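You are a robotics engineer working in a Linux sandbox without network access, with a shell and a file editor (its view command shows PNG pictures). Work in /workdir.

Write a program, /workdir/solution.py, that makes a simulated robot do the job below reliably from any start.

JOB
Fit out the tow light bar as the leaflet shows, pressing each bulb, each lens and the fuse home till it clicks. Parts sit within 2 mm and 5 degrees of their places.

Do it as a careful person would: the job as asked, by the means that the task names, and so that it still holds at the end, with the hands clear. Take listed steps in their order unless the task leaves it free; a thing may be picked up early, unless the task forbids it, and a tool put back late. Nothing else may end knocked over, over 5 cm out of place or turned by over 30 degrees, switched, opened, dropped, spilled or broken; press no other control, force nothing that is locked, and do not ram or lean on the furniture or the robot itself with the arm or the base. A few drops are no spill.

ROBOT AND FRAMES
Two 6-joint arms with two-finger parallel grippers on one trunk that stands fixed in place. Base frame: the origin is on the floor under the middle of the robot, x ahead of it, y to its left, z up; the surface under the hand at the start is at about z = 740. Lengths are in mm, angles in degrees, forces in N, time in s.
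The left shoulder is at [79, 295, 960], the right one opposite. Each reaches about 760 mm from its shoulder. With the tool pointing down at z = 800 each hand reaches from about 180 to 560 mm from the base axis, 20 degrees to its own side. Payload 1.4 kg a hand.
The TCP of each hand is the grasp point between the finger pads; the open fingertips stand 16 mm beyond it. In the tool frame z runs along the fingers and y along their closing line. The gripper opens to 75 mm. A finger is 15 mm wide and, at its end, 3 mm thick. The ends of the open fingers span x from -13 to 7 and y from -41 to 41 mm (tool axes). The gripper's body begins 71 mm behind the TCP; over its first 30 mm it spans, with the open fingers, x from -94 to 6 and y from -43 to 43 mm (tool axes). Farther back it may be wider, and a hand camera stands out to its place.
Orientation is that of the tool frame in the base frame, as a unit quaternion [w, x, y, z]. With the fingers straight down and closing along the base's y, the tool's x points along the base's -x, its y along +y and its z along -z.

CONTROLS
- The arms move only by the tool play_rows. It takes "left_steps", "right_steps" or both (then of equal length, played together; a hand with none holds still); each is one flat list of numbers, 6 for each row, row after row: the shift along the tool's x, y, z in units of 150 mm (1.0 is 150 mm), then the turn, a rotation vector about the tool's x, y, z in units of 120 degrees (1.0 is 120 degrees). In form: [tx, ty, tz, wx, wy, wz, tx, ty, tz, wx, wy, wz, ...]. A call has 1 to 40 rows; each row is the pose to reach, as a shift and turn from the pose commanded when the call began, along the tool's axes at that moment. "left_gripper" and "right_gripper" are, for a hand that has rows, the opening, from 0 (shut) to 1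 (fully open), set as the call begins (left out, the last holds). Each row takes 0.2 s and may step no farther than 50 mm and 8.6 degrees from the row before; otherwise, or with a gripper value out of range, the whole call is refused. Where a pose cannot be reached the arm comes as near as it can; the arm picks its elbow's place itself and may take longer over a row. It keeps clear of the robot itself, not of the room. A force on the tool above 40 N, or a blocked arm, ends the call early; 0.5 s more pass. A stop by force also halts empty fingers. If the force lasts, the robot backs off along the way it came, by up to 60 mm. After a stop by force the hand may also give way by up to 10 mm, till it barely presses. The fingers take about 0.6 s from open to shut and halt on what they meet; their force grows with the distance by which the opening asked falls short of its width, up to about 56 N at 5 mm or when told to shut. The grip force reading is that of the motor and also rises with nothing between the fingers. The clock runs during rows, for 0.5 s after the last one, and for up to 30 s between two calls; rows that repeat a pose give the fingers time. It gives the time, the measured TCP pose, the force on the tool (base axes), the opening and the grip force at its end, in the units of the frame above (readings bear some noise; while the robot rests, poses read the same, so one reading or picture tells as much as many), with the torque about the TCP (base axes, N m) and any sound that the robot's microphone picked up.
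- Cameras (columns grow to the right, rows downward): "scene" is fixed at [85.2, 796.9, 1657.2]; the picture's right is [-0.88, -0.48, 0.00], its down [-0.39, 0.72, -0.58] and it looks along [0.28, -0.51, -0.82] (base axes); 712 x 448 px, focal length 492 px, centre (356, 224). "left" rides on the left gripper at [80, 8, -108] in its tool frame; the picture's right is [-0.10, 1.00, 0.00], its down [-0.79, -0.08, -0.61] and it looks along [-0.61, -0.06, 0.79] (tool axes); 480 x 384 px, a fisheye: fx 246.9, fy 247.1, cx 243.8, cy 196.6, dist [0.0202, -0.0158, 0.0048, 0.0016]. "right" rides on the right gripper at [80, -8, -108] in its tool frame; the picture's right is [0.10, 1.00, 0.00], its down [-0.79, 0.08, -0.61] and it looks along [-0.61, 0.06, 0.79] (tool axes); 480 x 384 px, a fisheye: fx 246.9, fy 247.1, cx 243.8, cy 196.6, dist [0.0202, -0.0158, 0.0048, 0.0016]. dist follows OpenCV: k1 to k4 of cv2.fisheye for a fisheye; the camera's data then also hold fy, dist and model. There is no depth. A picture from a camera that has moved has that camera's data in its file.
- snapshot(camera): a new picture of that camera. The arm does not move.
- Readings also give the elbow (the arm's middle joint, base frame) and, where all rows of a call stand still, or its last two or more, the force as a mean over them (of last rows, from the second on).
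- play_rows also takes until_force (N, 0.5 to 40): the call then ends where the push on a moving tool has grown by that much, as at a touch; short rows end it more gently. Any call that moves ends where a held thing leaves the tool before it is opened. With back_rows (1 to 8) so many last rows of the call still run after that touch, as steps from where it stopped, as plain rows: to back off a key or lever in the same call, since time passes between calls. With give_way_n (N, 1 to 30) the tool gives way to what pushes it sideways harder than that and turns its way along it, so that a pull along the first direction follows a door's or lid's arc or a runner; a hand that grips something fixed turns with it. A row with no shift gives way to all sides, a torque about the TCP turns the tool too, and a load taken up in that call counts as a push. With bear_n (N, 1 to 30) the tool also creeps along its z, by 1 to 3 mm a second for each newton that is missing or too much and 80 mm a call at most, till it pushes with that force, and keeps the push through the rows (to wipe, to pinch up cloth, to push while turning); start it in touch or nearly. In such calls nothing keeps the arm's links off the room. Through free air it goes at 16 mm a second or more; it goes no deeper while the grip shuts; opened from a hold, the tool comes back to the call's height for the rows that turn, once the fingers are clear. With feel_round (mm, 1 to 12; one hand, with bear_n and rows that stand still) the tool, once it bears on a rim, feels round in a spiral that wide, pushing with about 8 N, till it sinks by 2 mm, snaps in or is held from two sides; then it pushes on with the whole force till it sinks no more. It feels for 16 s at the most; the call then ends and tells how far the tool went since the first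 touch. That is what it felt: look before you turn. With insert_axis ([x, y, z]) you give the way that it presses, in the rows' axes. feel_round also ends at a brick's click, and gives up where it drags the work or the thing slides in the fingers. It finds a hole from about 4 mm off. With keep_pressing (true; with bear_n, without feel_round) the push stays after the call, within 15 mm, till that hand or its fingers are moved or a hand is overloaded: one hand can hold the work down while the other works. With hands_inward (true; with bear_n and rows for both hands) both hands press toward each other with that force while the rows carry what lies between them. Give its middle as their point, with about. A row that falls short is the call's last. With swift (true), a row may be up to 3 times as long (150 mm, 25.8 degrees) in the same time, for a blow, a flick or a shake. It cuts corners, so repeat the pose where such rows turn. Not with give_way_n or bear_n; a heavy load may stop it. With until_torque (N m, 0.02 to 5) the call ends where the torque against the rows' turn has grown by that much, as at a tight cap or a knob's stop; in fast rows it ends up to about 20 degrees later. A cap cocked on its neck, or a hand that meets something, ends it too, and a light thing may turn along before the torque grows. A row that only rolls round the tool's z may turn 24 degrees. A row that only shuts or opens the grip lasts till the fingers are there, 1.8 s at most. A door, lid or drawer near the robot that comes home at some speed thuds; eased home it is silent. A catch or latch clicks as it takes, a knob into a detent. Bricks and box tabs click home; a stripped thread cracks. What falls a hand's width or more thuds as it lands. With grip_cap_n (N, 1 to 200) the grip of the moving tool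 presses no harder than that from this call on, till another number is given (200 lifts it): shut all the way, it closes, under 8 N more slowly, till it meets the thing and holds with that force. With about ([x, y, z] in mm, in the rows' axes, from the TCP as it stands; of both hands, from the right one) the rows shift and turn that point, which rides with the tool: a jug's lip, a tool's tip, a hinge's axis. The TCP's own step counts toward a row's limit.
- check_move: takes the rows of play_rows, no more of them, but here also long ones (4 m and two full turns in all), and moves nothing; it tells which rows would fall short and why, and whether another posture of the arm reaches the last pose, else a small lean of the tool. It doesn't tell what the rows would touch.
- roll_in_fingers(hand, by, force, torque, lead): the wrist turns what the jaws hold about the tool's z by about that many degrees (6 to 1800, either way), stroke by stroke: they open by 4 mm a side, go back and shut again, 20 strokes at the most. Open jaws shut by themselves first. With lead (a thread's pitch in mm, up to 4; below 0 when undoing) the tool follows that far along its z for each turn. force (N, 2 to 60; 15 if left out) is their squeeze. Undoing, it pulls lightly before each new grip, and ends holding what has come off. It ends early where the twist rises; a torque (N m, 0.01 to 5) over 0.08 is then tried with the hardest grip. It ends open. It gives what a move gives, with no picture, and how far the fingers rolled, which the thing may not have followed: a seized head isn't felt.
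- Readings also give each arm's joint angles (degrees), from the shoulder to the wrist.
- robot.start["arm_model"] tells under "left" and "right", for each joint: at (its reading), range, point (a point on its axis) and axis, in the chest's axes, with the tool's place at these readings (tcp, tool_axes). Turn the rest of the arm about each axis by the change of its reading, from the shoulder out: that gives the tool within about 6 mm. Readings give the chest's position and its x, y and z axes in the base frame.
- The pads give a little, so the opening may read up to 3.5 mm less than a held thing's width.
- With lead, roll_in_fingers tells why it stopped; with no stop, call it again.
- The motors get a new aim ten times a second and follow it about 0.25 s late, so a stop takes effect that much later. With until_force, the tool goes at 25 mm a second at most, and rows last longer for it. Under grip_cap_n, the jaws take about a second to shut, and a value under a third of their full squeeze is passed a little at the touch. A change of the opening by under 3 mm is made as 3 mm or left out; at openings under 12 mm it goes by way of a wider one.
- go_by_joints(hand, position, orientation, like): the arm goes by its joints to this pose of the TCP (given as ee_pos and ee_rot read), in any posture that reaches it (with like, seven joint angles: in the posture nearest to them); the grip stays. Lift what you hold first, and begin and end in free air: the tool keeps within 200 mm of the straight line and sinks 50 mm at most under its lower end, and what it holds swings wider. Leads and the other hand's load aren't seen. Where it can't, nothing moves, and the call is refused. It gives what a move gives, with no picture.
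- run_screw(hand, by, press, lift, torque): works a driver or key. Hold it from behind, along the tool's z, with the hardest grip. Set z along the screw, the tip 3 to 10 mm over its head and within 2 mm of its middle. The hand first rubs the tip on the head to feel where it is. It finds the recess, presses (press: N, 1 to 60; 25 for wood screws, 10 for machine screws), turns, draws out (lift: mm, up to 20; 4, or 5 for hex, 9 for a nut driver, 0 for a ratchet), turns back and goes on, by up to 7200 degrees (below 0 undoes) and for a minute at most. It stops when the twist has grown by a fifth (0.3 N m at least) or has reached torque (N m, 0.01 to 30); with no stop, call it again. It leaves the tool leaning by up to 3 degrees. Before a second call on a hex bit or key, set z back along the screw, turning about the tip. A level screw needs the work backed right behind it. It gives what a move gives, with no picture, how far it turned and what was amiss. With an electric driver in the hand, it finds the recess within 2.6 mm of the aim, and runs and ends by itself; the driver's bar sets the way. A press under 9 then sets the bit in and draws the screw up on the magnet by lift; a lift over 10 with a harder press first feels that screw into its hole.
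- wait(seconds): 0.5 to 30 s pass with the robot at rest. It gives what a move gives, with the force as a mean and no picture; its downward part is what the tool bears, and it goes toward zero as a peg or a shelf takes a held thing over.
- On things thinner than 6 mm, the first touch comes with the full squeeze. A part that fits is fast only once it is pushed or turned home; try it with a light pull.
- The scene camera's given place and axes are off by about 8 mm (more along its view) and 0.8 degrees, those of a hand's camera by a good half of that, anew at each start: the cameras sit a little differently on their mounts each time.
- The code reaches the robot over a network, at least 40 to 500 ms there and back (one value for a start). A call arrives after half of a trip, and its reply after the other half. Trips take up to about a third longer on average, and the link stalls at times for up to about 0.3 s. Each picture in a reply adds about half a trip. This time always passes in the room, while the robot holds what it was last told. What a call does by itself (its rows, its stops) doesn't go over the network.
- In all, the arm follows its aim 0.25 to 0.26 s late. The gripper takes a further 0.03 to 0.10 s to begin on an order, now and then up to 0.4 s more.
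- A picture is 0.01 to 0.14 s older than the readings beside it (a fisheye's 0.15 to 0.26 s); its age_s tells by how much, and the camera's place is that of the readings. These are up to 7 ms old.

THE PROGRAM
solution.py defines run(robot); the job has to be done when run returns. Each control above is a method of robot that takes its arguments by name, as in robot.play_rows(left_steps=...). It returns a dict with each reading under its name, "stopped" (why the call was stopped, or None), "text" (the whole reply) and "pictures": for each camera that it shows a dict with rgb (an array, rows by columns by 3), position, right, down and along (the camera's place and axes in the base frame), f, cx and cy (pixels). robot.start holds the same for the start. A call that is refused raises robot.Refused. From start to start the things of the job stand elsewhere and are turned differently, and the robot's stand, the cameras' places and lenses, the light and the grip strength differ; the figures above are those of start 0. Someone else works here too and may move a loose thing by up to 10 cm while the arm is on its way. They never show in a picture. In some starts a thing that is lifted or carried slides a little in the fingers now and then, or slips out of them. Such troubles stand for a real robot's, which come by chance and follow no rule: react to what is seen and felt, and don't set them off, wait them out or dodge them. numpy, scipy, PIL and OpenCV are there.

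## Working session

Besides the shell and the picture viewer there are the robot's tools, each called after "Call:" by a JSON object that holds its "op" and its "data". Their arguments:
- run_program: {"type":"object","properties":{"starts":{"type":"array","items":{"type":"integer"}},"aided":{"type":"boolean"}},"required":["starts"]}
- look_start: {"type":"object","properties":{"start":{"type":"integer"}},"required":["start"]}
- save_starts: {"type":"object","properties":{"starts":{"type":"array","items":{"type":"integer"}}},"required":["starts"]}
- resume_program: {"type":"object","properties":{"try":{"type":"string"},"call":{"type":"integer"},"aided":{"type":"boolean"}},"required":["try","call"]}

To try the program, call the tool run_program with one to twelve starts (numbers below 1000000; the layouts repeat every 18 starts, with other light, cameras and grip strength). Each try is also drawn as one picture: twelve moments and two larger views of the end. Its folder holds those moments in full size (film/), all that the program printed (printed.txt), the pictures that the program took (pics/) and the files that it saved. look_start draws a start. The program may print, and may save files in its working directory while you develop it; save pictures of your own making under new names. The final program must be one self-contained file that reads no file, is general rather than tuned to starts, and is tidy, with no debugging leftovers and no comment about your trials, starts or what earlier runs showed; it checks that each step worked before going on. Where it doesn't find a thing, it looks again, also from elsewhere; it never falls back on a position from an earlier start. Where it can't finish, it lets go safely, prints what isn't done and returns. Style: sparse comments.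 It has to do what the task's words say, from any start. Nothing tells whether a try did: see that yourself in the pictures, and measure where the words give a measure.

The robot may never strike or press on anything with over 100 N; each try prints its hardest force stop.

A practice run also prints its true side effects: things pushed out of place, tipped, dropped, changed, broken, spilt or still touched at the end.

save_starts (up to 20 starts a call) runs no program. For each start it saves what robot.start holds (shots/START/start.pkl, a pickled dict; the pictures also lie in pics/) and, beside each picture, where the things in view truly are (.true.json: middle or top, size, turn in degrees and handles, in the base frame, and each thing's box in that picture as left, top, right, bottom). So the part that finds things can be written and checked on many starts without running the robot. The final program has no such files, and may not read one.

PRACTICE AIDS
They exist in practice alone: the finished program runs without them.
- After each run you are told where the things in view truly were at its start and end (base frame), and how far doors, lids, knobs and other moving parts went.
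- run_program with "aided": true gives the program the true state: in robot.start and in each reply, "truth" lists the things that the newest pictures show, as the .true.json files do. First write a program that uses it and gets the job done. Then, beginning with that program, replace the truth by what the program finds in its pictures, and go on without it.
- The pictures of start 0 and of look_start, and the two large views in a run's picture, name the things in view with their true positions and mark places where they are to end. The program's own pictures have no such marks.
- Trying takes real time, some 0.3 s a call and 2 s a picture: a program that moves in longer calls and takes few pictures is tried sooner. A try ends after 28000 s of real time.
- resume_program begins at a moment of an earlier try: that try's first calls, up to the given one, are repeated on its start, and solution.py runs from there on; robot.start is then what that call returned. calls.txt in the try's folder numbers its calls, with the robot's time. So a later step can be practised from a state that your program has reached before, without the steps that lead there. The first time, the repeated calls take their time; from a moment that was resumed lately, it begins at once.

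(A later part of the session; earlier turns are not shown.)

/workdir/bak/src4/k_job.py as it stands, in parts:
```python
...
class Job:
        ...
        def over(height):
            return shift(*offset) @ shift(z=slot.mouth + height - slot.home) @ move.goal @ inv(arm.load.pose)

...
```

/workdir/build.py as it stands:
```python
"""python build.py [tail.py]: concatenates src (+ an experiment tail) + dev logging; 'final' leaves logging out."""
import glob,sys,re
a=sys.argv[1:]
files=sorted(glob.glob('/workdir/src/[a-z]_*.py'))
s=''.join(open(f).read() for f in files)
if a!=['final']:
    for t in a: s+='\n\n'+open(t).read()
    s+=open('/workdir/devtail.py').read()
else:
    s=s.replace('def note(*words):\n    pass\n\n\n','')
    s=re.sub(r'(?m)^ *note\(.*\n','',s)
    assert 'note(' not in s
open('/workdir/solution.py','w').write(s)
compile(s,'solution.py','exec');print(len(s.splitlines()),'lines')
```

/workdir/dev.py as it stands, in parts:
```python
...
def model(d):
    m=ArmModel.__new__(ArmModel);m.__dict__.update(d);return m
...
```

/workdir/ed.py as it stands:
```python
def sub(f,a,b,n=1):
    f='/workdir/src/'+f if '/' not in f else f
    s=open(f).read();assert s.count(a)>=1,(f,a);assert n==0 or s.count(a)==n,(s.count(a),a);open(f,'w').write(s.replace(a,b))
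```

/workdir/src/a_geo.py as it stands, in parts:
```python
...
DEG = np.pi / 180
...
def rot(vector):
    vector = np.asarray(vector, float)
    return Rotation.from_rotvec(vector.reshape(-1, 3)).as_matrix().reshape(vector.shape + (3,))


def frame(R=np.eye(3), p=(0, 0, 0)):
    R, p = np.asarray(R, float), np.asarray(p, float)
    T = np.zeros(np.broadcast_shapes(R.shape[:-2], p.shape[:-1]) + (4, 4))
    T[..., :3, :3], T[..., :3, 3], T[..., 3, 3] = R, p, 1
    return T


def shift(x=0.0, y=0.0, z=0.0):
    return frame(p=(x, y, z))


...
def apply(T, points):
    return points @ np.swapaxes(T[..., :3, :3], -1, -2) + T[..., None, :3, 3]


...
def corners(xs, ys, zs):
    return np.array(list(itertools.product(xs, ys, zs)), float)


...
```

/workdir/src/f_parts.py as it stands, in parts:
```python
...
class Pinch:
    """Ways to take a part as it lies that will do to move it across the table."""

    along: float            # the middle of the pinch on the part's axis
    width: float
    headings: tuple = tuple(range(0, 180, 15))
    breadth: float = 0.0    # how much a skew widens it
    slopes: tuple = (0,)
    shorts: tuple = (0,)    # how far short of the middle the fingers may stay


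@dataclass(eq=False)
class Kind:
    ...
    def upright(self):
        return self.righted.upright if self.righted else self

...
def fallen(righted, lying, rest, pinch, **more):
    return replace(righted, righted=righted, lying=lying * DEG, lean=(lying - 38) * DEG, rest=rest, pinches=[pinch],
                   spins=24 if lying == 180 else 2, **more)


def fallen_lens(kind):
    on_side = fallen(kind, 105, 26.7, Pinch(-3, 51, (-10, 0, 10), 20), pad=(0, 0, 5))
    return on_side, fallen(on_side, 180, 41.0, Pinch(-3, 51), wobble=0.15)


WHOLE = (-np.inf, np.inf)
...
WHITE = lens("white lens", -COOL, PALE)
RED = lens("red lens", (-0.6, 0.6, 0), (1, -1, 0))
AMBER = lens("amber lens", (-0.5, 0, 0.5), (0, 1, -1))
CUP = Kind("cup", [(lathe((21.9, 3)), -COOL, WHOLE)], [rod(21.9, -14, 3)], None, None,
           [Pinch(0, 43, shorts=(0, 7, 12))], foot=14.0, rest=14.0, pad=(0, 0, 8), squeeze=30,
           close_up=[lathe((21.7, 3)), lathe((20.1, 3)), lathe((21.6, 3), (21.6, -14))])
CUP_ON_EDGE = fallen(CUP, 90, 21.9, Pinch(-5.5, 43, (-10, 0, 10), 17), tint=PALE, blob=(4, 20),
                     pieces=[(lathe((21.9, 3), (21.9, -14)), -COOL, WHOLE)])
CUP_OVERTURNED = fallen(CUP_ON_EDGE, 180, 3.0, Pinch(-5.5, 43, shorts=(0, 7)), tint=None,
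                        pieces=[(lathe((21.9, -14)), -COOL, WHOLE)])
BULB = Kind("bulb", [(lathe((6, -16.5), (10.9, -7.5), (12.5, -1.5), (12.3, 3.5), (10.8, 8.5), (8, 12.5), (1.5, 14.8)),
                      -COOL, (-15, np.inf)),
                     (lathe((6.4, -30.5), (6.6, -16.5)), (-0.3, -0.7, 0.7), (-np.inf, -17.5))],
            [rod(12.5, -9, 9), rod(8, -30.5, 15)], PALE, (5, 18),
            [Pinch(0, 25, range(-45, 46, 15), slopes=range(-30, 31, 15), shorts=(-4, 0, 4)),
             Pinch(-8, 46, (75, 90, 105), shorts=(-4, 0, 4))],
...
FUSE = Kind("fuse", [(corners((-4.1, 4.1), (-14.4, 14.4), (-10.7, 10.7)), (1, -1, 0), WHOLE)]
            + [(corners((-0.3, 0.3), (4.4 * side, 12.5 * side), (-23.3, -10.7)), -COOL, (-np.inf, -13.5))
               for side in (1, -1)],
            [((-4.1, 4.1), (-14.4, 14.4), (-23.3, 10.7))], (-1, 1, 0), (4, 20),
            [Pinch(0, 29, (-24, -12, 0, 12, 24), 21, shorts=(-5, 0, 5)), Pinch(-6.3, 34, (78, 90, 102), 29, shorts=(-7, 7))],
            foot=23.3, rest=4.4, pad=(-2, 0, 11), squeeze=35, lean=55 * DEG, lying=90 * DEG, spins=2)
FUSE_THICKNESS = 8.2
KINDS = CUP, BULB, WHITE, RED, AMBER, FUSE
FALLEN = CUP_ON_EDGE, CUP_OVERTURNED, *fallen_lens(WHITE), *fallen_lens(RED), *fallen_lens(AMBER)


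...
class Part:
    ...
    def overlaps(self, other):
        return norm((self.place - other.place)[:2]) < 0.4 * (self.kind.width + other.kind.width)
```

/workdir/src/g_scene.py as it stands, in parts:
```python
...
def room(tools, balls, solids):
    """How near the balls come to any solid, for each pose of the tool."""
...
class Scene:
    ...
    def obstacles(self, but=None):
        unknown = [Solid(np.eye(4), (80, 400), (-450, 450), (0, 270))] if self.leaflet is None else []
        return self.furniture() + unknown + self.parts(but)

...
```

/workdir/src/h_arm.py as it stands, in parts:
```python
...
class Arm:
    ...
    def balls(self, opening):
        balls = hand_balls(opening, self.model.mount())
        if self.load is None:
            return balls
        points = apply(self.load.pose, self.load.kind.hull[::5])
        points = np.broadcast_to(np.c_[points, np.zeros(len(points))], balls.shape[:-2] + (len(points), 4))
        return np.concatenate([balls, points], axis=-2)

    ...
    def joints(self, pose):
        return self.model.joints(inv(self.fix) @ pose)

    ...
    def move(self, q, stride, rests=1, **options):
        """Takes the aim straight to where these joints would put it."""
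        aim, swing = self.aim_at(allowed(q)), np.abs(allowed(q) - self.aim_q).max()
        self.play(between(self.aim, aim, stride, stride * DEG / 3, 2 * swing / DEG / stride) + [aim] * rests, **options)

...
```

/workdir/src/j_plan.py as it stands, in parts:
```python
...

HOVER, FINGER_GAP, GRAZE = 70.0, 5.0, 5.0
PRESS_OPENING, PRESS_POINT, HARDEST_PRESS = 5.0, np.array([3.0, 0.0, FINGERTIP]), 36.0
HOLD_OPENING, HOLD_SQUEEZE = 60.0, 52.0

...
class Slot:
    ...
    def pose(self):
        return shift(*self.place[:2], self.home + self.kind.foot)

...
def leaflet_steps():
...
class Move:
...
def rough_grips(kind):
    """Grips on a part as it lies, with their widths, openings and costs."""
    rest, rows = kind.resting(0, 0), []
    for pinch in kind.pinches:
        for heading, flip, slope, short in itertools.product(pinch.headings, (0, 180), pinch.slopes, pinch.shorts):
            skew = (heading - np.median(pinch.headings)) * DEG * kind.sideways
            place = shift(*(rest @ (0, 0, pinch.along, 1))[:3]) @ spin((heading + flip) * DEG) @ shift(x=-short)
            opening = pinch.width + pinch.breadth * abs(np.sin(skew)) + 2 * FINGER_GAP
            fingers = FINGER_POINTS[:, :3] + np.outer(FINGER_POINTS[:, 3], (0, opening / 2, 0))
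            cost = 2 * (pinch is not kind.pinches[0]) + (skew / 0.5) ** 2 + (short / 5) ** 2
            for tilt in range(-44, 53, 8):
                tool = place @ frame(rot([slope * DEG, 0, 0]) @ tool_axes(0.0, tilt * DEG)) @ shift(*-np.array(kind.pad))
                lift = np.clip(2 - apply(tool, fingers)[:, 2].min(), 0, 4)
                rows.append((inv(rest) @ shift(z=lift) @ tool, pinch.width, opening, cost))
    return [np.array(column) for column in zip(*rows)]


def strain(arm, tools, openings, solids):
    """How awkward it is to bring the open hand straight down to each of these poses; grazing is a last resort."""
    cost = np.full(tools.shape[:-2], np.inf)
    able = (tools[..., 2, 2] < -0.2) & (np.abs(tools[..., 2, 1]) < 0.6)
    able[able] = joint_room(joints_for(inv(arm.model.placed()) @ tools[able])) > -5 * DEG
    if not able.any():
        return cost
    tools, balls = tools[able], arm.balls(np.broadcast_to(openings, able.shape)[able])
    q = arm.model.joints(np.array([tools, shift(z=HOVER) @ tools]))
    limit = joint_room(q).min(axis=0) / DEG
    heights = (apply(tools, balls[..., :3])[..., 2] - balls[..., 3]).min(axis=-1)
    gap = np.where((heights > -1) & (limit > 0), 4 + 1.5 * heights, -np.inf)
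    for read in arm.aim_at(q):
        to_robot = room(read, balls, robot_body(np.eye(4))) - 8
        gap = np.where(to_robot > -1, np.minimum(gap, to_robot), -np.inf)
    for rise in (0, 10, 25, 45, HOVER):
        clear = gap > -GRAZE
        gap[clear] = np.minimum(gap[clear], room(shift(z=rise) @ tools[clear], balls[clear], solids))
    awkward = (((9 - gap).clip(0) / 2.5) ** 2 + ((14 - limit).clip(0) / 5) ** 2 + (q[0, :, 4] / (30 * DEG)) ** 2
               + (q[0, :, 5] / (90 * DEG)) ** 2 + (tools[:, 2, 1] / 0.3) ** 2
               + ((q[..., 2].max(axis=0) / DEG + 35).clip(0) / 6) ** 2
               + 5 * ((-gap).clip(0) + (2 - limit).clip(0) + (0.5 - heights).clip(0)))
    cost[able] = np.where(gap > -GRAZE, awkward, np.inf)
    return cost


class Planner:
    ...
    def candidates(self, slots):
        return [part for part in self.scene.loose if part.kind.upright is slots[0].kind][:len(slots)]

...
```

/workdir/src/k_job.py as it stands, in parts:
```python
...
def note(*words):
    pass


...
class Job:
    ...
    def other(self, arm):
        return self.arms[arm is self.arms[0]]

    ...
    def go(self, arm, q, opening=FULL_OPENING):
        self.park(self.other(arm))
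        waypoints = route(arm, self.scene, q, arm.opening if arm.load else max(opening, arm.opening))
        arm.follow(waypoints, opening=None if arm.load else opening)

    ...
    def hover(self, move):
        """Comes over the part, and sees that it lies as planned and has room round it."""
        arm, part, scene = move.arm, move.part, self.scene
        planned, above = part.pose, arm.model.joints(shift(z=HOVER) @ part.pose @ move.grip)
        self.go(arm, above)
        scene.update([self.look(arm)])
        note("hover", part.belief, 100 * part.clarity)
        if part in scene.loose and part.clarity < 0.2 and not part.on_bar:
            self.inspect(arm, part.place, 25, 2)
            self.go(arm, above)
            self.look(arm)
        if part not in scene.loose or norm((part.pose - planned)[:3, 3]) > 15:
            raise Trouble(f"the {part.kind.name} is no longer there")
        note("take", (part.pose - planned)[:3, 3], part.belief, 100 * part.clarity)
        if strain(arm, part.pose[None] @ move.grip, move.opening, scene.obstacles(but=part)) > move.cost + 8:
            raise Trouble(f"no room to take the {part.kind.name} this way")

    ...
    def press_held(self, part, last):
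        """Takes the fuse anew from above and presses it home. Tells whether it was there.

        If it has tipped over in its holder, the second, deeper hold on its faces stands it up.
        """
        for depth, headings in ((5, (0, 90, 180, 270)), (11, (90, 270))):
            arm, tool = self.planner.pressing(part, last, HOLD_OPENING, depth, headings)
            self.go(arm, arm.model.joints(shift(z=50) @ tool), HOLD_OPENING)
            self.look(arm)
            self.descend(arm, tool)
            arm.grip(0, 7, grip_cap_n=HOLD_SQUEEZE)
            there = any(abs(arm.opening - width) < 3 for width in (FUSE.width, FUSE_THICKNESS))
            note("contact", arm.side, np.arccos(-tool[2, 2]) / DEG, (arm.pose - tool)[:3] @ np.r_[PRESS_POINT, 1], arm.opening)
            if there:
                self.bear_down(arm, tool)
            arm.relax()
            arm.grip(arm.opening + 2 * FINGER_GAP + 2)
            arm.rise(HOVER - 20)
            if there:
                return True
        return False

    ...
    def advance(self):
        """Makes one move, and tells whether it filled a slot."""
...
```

```bash
cd /workdir; python - <<'E'
from ed import sub
sub('f_parts.py','''    shorts: tuple = (0,)    # how far short of the middle the fingers may stay
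''','''    shorts: tuple = (0,)    # how far short of the middle the fingers may stay
    tilts: tuple = tuple(range(-44, 53, 8))
''')
sub('f_parts.py','''           [Pinch(0, 43, shorts=(0, 7, 12))], foot=14.0, rest=14.0, pad=(0, 0, 8), squeeze=30,
''','''           [Pinch(0, 43, shorts=(0, 7)), Pinch(3, 43, shorts=(0, 6, 11), tilts=(52, 55))],
           foot=14.0, rest=14.0, pad=(0, 0, 8), squeeze=30,
''')
sub('f_parts.py','''FUSE_THICKNESS = 8.2
KINDS = CUP, BULB, WHITE, RED, AMBER, FUSE
FALLEN = CUP_ON_EDGE, CUP_OVERTURNED, *fallen_lens(WHITE), *fallen_lens(RED), *fallen_lens(AMBER)
''','''# A fuse that stands is turned, held by its faces, till it is on its blades, from which it tips over.
FUSE_ON_EDGE = fallen(FUSE, 90, 14.4, Pinch(0, 8.2, (-10, 0, 10), 21), pad=(0, 0, 7), blob=(2, 20),
                      pieces=[(points[:, [1, 0, 2]], mix, heights) for points, mix, heights in FUSE.pieces],
                      bodies=[((-14.4, 14.4), (-4.1, 4.1), (-23.3, 10.7))])
FUSE_ON_HEAD = fallen(FUSE_ON_EDGE, 90, 10.7, Pinch(0, 8.2, (-10, 0, 10), 29),
                      pieces=[(corners((-10.7, 10.7), (-4.1, 4.1), (-14.4, 14.4)), (1, -1, 0), WHOLE)],
                      bodies=[((-23.3, 10.7), (-4.1, 4.1), (-14.4, 14.4))])
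KINDS = CUP, BULB, WHITE, RED, AMBER, FUSE
FALLEN = (CUP_ON_EDGE, CUP_OVERTURNED, *fallen_lens(WHITE), *fallen_lens(RED), *fallen_lens(AMBER),
          FUSE_ON_EDGE, FUSE_ON_HEAD)
''')
sub('f_parts.py','''[:2]) < 0.4 * (self.kind.width + other.kind.width)''','''[:2]) < max(0.4 * (self.kind.width + other.kind.width), 20)''')
sub('k_job.py','''for width in (FUSE.width, FUSE_THICKNESS))''','''for width in (FUSE.width, FUSE_ON_EDGE.width))''')
sub('j_plan.py','''(skew / 0.5) ** 2 + (short / 5) ** 2
            for tilt in range(-44, 53, 8):''','''(skew / 0.5) ** 2 + (short / 5) ** 2 + 10 * max(short - 8, 0)
            for tilt in pinch.tilts:''')
sub('k_job.py','''        planned, above = part.pose, arm.model.joints(shift(z=HOVER) @ part.pose @ move.grip)
        self.go(arm, above)
''','''
        def clearance():
            tools = np.array([shift(z=rise) @ part.pose @ move.grip for rise in RISES])
            return room(tools, arm.balls(move.opening), scene.obstacles(but=part)).min()

        planned, least = part.pose, min(clearance(), 5) - 4
        above = arm.model.joints(shift(z=HOVER) @ planned @ move.grip)
        self.go(arm, above)
''')
sub('k_job.py','''        if strain(arm, part.pose[None] @ move.grip, move.opening, scene.obstacles(but=part)) > move.cost + 8:
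''','''        if clearance() < least:
''')
sub('j_plan.py','''    for rise in (0, 10, 25, 45, HOVER):
''','''    for rise in RISES:
''')
sub('j_plan.py','''HOVER, FINGER_GAP, GRAZE = 70.0, 5.0, 5.0
''','''HOVER, FINGER_GAP, GRAZE = 70.0, 5.0, 5.0
RISES = 0, 10, 25, 45, HOVER    # heights at which the way down is checked
''')
E
cat > x10.py <<'E'
# experiment: the fuse is first stood on its head
_begin = Job.begin
def begin(self):
    _begin(self)
    self.steps = [self.steps[-1]]
    self.scene.fitted += [Part(s.kind, s.pose) for s in leaflet_steps()[4]]
    self.planner.rescuing = lambda steps: Move(np.inf)
    flip = frame(rot([np.pi, 0, 0]))
    kind = fallen(FUSE, 90, 4.4, Pinch(0, 29, (-24, -12, 0, 12, 24), 21), pieces=[(apply(flip, p), m, (-h[1], -h[0])) for p, m, h in FUSE.pieces],
                  bodies=[((-4.1, 4.1), (-14.4, 14.4), (-10.7, 23.3))])
    self.planner.rough[kind] = rough_grips(kind)
    part = self.planner.candidates(self.steps[0])[0]
    part.kind, part.pose = kind, part.pose @ flip
    self.scene.kinds.remove(FUSE)
    for _ in range(3):
        if part.kind is kind and any(p.kind is kind for p in self.scene.loose):
            self.advance()
    self.scene.kinds.append(FUSE)
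    note("STOOD")
    return True
Job.begin = begin
E
python build.py x10.py; python - <<'E'
from dev import *
for k in KINDS+FALLEN: print(k.name,k.lying/DEG,len(rough_grips(k)[0]),k.upright.name)
E
```

```text
1931 lines
cup 0.0 768 cup
bulb 79.0 2964 bulb
white lens 0.0 624 white lens
red lens 0.0 624 red lens
amber lens 0.0 624 amber lens
fuse 90.0 546 fuse
cup 90.0 78 cup
cup 180.0 624 cup
white lens 105.0 78 white lens
white lens 180.0 312 white lens
red lens 105.0 78 red lens
red lens 180.0 312 red lens
amber lens 105.0 78 amber lens
amber lens 180.0 312 amber lens
fuse 90.0 78 fuse
fuse 90.0 78 fuse
```

Call:
{"op": "run_program", "data": {"starts": [3,6,7,10,11,12], "aided": true}}

```text
start 3: the program ran to its end; ended at 662 s after 340 calls; force stops 0; side effects: none; picture: runs/028_start3/film.png
truly, at the start (base frame, mm): reflector cup middle [422.0, 424.0, 748.0], turned -14.0 degrees; reflector cup middle [583.0, 368.0, 748.0], turned -35.0 degrees; reflector cup middle [581.0, -160.0, 748.0], turned 175.0 degrees; reflector cup middle [589.0, 199.0, 748.0], turned -44.0 degrees; reflector cup middle [610.0, -367.0, 748.0], turned -135.0 degrees; push-in bulb middle [592.0, 315.0, 751.0], turned 85.0 degrees; amber beehive lens middle [416.0, -314.0, 768.0], turned 61.0 degrees; push-in bulb middle [359.0, 287.0, 751.0], turned 128.0 degrees; red beehive lens middle [200.0, 203.0, 768.0], turned 90.0 degrees; push-in bulb middle [284.0, -14.0, 751.0], turned -179.0 degrees; white beehive lens middle [590.0, -535.0, 768.0], turned 160.0 degrees; push-in bulb middle [346.0, -185.0, 751.0], turned -2.0 degrees; red beehive lens middle [574.0, 32.0, 768.0], turned 65.0 degrees; push-in bulb middle [288.0, -126.0, 751.0],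 turned -125.0 degrees; amber beehive lens middle [433.0, 246.0, 768.0], turned 137.0 degrees; green fuse middle [357.0, -234.0, 744.0], turned 11.0 degrees
truly, at the end (base frame, mm): reflector cup middle [610.0, -367.0, 748.0], turned -135.0 degrees; amber beehive lens middle [416.0, -314.0, 768.0], turned 61.0 degrees; push-in bulb middle [359.0, 287.0, 751.0], turned 128.0 degrees; push-in bulb middle [284.0, -14.0, 751.0], turned -179.0 degrees; white beehive lens middle [590.0, -535.0, 768.0], turned 160.0 degrees; push-in bulb middle [346.0, -179.0, 751.0], turned 65.0 degrees; push-in bulb middle [288.0, -126.0, 751.0], turned -125.0 degrees; green fuse middle [510.0, -260.0, 797.0], turned -90.0 degrees
All parts are fitted.

start 6: the program ran to its end; ended at 434 s after 208 calls; force stops 0; side effects: none; picture: runs/028_start6/film.png
truly, at the start (base frame, mm): reflector cup middle [314.0, 269.0, 748.0], turned -140.0 degrees; reflector cup middle [602.0, 434.0, 748.0], turned 167.0 degrees; reflector cup middle [563.0, -367.0, 748.0], turned -9.0 degrees; reflector cup middle [464.0, 410.0, 748.0], turned 28.0 degrees; reflector cup middle [626.0, -280.0, 748.0], turned -21.0 degrees; push-in bulb middle [307.0, 50.0, 751.0], turned 121.0 degrees; amber beehive lens middle [342.0, -186.0, 768.0], turned 171.0 degrees; push-in bulb middle [353.0, 84.0, 751.0], turned 178.0 degrees; red beehive lens middle [523.0, 259.0, 768.0], turned 21.0 degrees; push-in bulb middle [313.0, -31.0, 751.0], turned 47.0 degrees; white beehive lens middle [299.0, -272.0, 768.0], turned 162.0 degrees; push-in bulb middle [302.0, 203.0, 751.0], turned 117.0 degrees; red beehive lens middle [657.0, -456.0, 768.0], turned -63.0 degrees; push-in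 bulb middle [629.0, -1.0, 751.0], turned 33.0 degrees; amber beehive lens middle [614.0, 246.0, 768.0], turned -67.0 degrees; green fuse middle [367.0, -90.0, 744.0], turned 140.0 degrees
truly, at the end (base frame, mm): reflector cup middle [314.0, 269.0, 748.0], turned -140.0 degrees; reflector cup middle [602.0, 434.0, 748.0], turned 167.0 degrees; reflector cup middle [563.0, -367.0, 748.0], turned -9.0 degrees; reflector cup middle [464.0, 410.0, 748.0], turned 28.0 degrees; reflector cup middle [626.0, -280.0, 748.0], turned -21.0 degrees; push-in bulb middle [307.0, 50.0, 751.0], turned 121.0 degrees; amber beehive lens middle [342.0, -186.0, 768.0], turned 171.0 degrees; push-in bulb middle [353.0, 84.0, 751.0], turned 178.0 degrees; red beehive lens middle [523.0, 259.0, 768.0], turned 21.0 degrees; push-in bulb middle [313.0, -31.0, 751.0], turned 47.0 degrees; white beehive lens middle [299.0, -272.0, 768.0], turned 162.0 degrees; push-in bulb middle [302.0, 203.0, 751.0], turned 117.0 degrees; red beehive lens middle [657.0, -456.0, 768.0], turned -63.0 degrees; push-in bulb middle [629.0, -1.0, 751.0], turned 33.0 degrees; amber beehive lens middle [614.0, 246.0, 768.0], turned -67.0 degrees; green fuse middle [560.0, -260.0, 797.0], turned 90.0 degrees
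All parts are fitted.

start 7: the program ran to its end; ended at 494 s after 223 calls; force stops 0; side effects: none; picture: runs/028_start7/film.png
truly, at the start (base frame, mm): reflector cup middle [588.0, 252.0, 748.0], turned -57.0 degrees; reflector cup middle [335.0, 139.0, 748.0], turned 87.0 degrees; reflector cup middle [273.0, -473.0, 748.0], turned -152.0 degrees; reflector cup middle [292.0, 320.0, 748.0], turned -57.0 degrees; reflector cup middle [444.0, -447.0, 748.0], turned 87.0 degrees; push-in bulb middle [354.0, -75.0, 751.0], turned 104.0 degrees; amber beehive lens middle [243.0, -346.0, 768.0], turned 68.0 degrees; push-in bulb middle [250.0, 26.0, 751.0], turned -59.0 degrees; red beehive lens middle [578.0, 40.0, 768.0], turned 125.0 degrees; push-in bulb middle [267.0, -129.0, 751.0], turned -148.0 degrees; white beehive lens middle [351.0, -407.0, 768.0], turned 96.0 degrees; push-in bulb middle [259.0, -69.0, 751.0], turned -52.0 degrees; red beehive lens middle [606.0, -413.0, 768.0], turned -37.0 degrees; push-in bulb middle [407.0, -249.0, 751.0], turned 120.0 degrees; amber beehive lens middle [415.0, 203.0, 768.0], turned 152.0 degrees; green fuse middle [314.0, 25.0, 744.0], turned -13.0 degrees
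truly, at the end (base frame, mm): reflector cup middle [588.0, 252.0, 748.0], turned -57.0 degrees; reflector cup middle [335.0, 139.0, 748.0], turned 87.0 degrees; reflector cup middle [273.0, -473.0, 748.0], turned -152.0 degrees; reflector cup middle [292.0, 320.0, 748.0], turned -57.0 degrees; reflector cup middle [444.0, -447.0, 748.0], turned 87.0 degrees; push-in bulb middle [354.0, -75.0, 751.0], turned 104.0 degrees; amber beehive lens middle [243.0, -346.0, 768.0], turned 68.0 degrees; push-in bulb middle [250.0, 26.0, 751.0], turned -58.0 degrees; red beehive lens middle [578.0, 40.0, 768.0], turned 125.0 degrees; push-in bulb middle [267.0, -129.0, 751.0], turned -148.0 degrees; white beehive lens middle [351.0, -407.0, 768.0], turned 96.0 degrees; push-in bulb middle [259.0, -69.0, 751.0], turned -52.0 degrees; red beehive lens middle [606.0, -413.0, 768.0], turned -37.0 degrees; push-in bulb middle [407.0, -249.0, 751.0], turned 120.0 degrees; amber beehive lens middle [415.0, 203.0, 768.0], turned 152.0 degrees; green fuse middle [510.0, -260.0, 797.0], turned 90.0 degrees
All parts are fitted.

start 10: the program ran to its end; ended at 795 s after 440 calls; force stops 0; side effects: none; picture: runs/028_start10/film.png
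truly, at the start (base frame, mm): reflector cup middle [663.0, 480.0, 748.0], turned -118.0 degrees; reflector cup middle [517.0, 601.0, 748.0], turned 6.0 degrees; reflector cup middle [427.0, -243.0, 748.0], turned -81.0 degrees; reflector cup middle [286.0, 483.0, 748.0], turned -115.0 degrees; reflector cup middle [685.0, -177.0, 748.0], turned 137.0 degrees; push-in bulb middle [435.0, 451.0, 751.0], turned -57.0 degrees; amber beehive lens middle [589.0, -313.0, 768.0], turned 42.0 degrees; push-in bulb middle [311.0, 59.0, 751.0], turned -152.0 degrees; red beehive lens middle [312.0, 226.0, 768.0], turned -61.0 degrees; push-in bulb middle [392.0, -154.0, 751.0], turned -170.0 degrees; white beehive lens middle [308.0, -242.0, 768.0], turned -101.0 degrees; push-in bulb middle [243.0, 102.0, 751.0], turned 123.0 degrees; red beehive lens middle [488.0, -175.0, 768.0], turned -178.0 degrees; push-in bulb middle [383.0, 361.0, 751.0], turned -87.0 degrees; amber beehive lens middle [526.0, 404.0, 768.0], turned -122.0 degrees; green fuse middle [299.0, -63.0, 744.0], turned 150.0 degrees
truly, at the end (base frame, mm): reflector cup middle [663.0, 480.0, 748.0], turned -118.0 degrees; reflector cup middle [517.0, 601.0, 748.0], turned 6.0 degrees; reflector cup middle [427.0, -243.0, 748.0], turned -81.0 degrees; reflector cup middle [286.0, 483.0, 748.0], turned -115.0 degrees; reflector cup middle [685.0, -177.0, 748.0], turned 137.0 degrees; amber beehive lens middle [589.0, -313.0, 768.0], turned 42.0 degrees; push-in bulb middle [311.0, 59.0, 751.0], turned -152.0 degrees; red beehive lens middle [312.0, 226.0, 768.0], turned -61.0 degrees; push-in bulb middle [392.0, -154.0, 751.0], turned -170.0 degrees; white beehive lens middle [308.0, -242.0, 768.0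], turned -101.0 degrees; push-in bulb middle [243.0, 102.0, 751.0], turned 123.0 degrees; red beehive lens middle [488.0, -175.0, 768.0], turned -178.0 degrees; green fuse middle [510.0, -110.0, 797.0], turned 90.0 degrees
All parts are fitted.

start 11: the program ran to its end; ended at 756 s after 372 calls; force stops 0; side effects: none; picture: runs/028_start11/film.png
truly, at the start (base frame, mm): reflector cup middle [509.0, 115.0, 748.0], turned 9.0 degrees; reflector cup middle [296.0, 0.0, 748.0], turned -87.0 degrees; reflector cup middle [380.0, -562.0, 748.0], turned -29.0 degrees; reflector cup middle [391.0, 161.0, 748.0], turned -113.0 degrees; reflector cup middle [479.0, -624.0, 748.0], turned -82.0 degrees; push-in bulb middle [258.0, -311.0, 751.0], turned -158.0 degrees; amber beehive lens middle [257.0, -478.0, 768.0], turned 123.0 degrees; push-in bulb middle [411.0, -3.0, 751.0], turned -148.0 degrees; red beehive lens middle [276.0, -156.0, 768.0], turned -90.0 degrees; push-in bulb middle [587.0, -175.0, 751.0], turned -26.0 degrees; white beehive lens middle [487.0, -475.0, 768.0], turned 80.0 degrees; push-in bulb middle [416.0, -372.0, 751.0], turned 147.0 degrees; red beehive lens middle [704.0, -466.0, 768.0], turned -62.0 degrees; push-in bulb middle [255.0, -253.0, 751.0], turned 173.0 degrees; amber beehive lens middle [512.0, 200.0, 768.0], turned 119.0 degrees; green fuse middle [354.0, -148.0, 744.0], turned -85.0 degrees
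truly, at the end (base frame, mm): reflector cup middle [509.0, 115.0, 748.0], turned 9.0 degrees; reflector cup middle [296.0, 0.0, 748.0], turned -87.0 degrees; reflector cup middle [380.0, -562.0, 748.0], turned -29.0 degrees; reflector cup middle [479.0, -624.0, 748.0], turned -82.0 degrees; push-in bulb middle [258.0, -311.0, 751.0], turned -158.0 degrees; amber beehive lens middle [257.0, -478.0, 768.0], turned 123.0 degrees; push-in bulb middle [411.0, -3.0, 751.0], turned -148.0 degrees; red beehive lens middle [276.0, -156.0, 768.0], turned -90.0 degrees; push-in bulb middle [587.0, -175.0, 751.0], turned -26.0 degrees; white beehive lens middle [487.0, -475.0, 768.0], turned 80.0 degrees; push-in bulb middle [416.0, -372.0, 751.0], turned 147.0 degrees; red beehive lens middle [704.0, -466.0, 768.0], turned -62.0 degrees; push-in bulb middle [255.0, -253.0, 751.0], turned 173.0 degrees; amber beehive lens middle [512.0, 200.0, 768.0], turned 119.0 degrees; green fuse middle [332.0, -79.0, 757.0], turned 120.0 degrees; scrap tray middle [422.0, 865.0, 755.0], turned -90.0 degrees
Stopped: no fuse could be fitted
Not fitted: fuse

start 12: the program ran to its end; ended at 849 s after 448 calls; force stops 0; side effects: none; picture: runs/028_start12/film.png
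truly, at the start (base frame, mm): reflector cup middle [491.0, 408.0, 748.0], turned 21.0 degrees; reflector cup middle [322.0, 18.0, 748.0], turned -88.0 degrees; reflector cup middle [177.0, -196.0, 748.0], turned 18.0 degrees; reflector cup middle [585.0, 445.0, 748.0], turned 47.0 degrees; reflector cup middle [286.0, -159.0, 748.0], turned 25.0 degrees; push-in bulb middle [279.0, 169.0, 751.0], turned 95.0 degrees; amber beehive lens middle [704.0, -403.0, 768.0], turned 162.0 degrees; push-in bulb middle [440.0, -86.0, 751.0], turned 59.0 degrees; red beehive lens middle [312.0, 385.0, 768.0], turned 94.0 degrees; push-in bulb middle [294.0, -57.0, 751.0], turned 161.0 degrees; white beehive lens middle [345.0, -453.0, 768.0], turned 17.0 degrees; push-in bulb middle [208.0, 94.0, 751.0], turned -137.0 degrees; red beehive lens middle [514.0, -299.0, 768.0], turned -18.0 degrees; push-in bulb middle [289.0, 243.0, 751.0], turned 136.0 degrees; amber beehive lens middle [610.0, 186.0, 768.0], turned -155.0 degrees; green fuse middle [419.0, -312.0, 744.0], turned 30.0 degrees
truly, at the end (base frame, mm): reflector cup middle [491.0, 408.0, 748.0], turned 21.0 degrees; reflector cup middle [585.0, 445.0, 748.0], turned 47.0 degrees; amber beehive lens middle [704.0, -403.0, 768.0], turned 162.0 degrees; push-in bulb middle [440.0, -86.0, 751.0], turned 59.0 degrees; red beehive lens middle [312.0, 385.0, 768.0], turned 94.0 degrees; white beehive lens middle [345.0, -453.0, 768.0], turned 17.0 degrees; red beehive lens middle [514.0, -299.0, 768.0], turned -18.0 degrees; push-in bulb middle [289.0, 243.0, 751.0], turned 136.0 degrees; amber beehive lens middle [610.0, 186.0, 768.0], turned -155.0 degrees; green fuse middle [249.0, -291.0, 744.0], turned 131.0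 degrees
Stopped: no fuse could be fitted
Not fitted: fuse
```

```bash
cd /workdir && wc -l src/*.py && ls runs | tail -20
```

```text
  147 src/a_geo.py
  166 src/b_view.py
   78 src/c_bar.py
   54 src/d_hand.py
   90 src/e_model.py
  208 src/f_parts.py
  202 src/g_scene.py
  162 src/h_arm.py
   63 src/i_survey.py
  230 src/j_plan.py
  459 src/k_job.py
 1859 total
026_start40
026_start41
026_start42
026_start43
026_start44
026_start45
026_start46
026_start47
027_start108
027_start126
027_start36
027_start54
027_start72
027_start90
028_start10
028_start11
028_start12
028_start3
028_start6
028_start7
```

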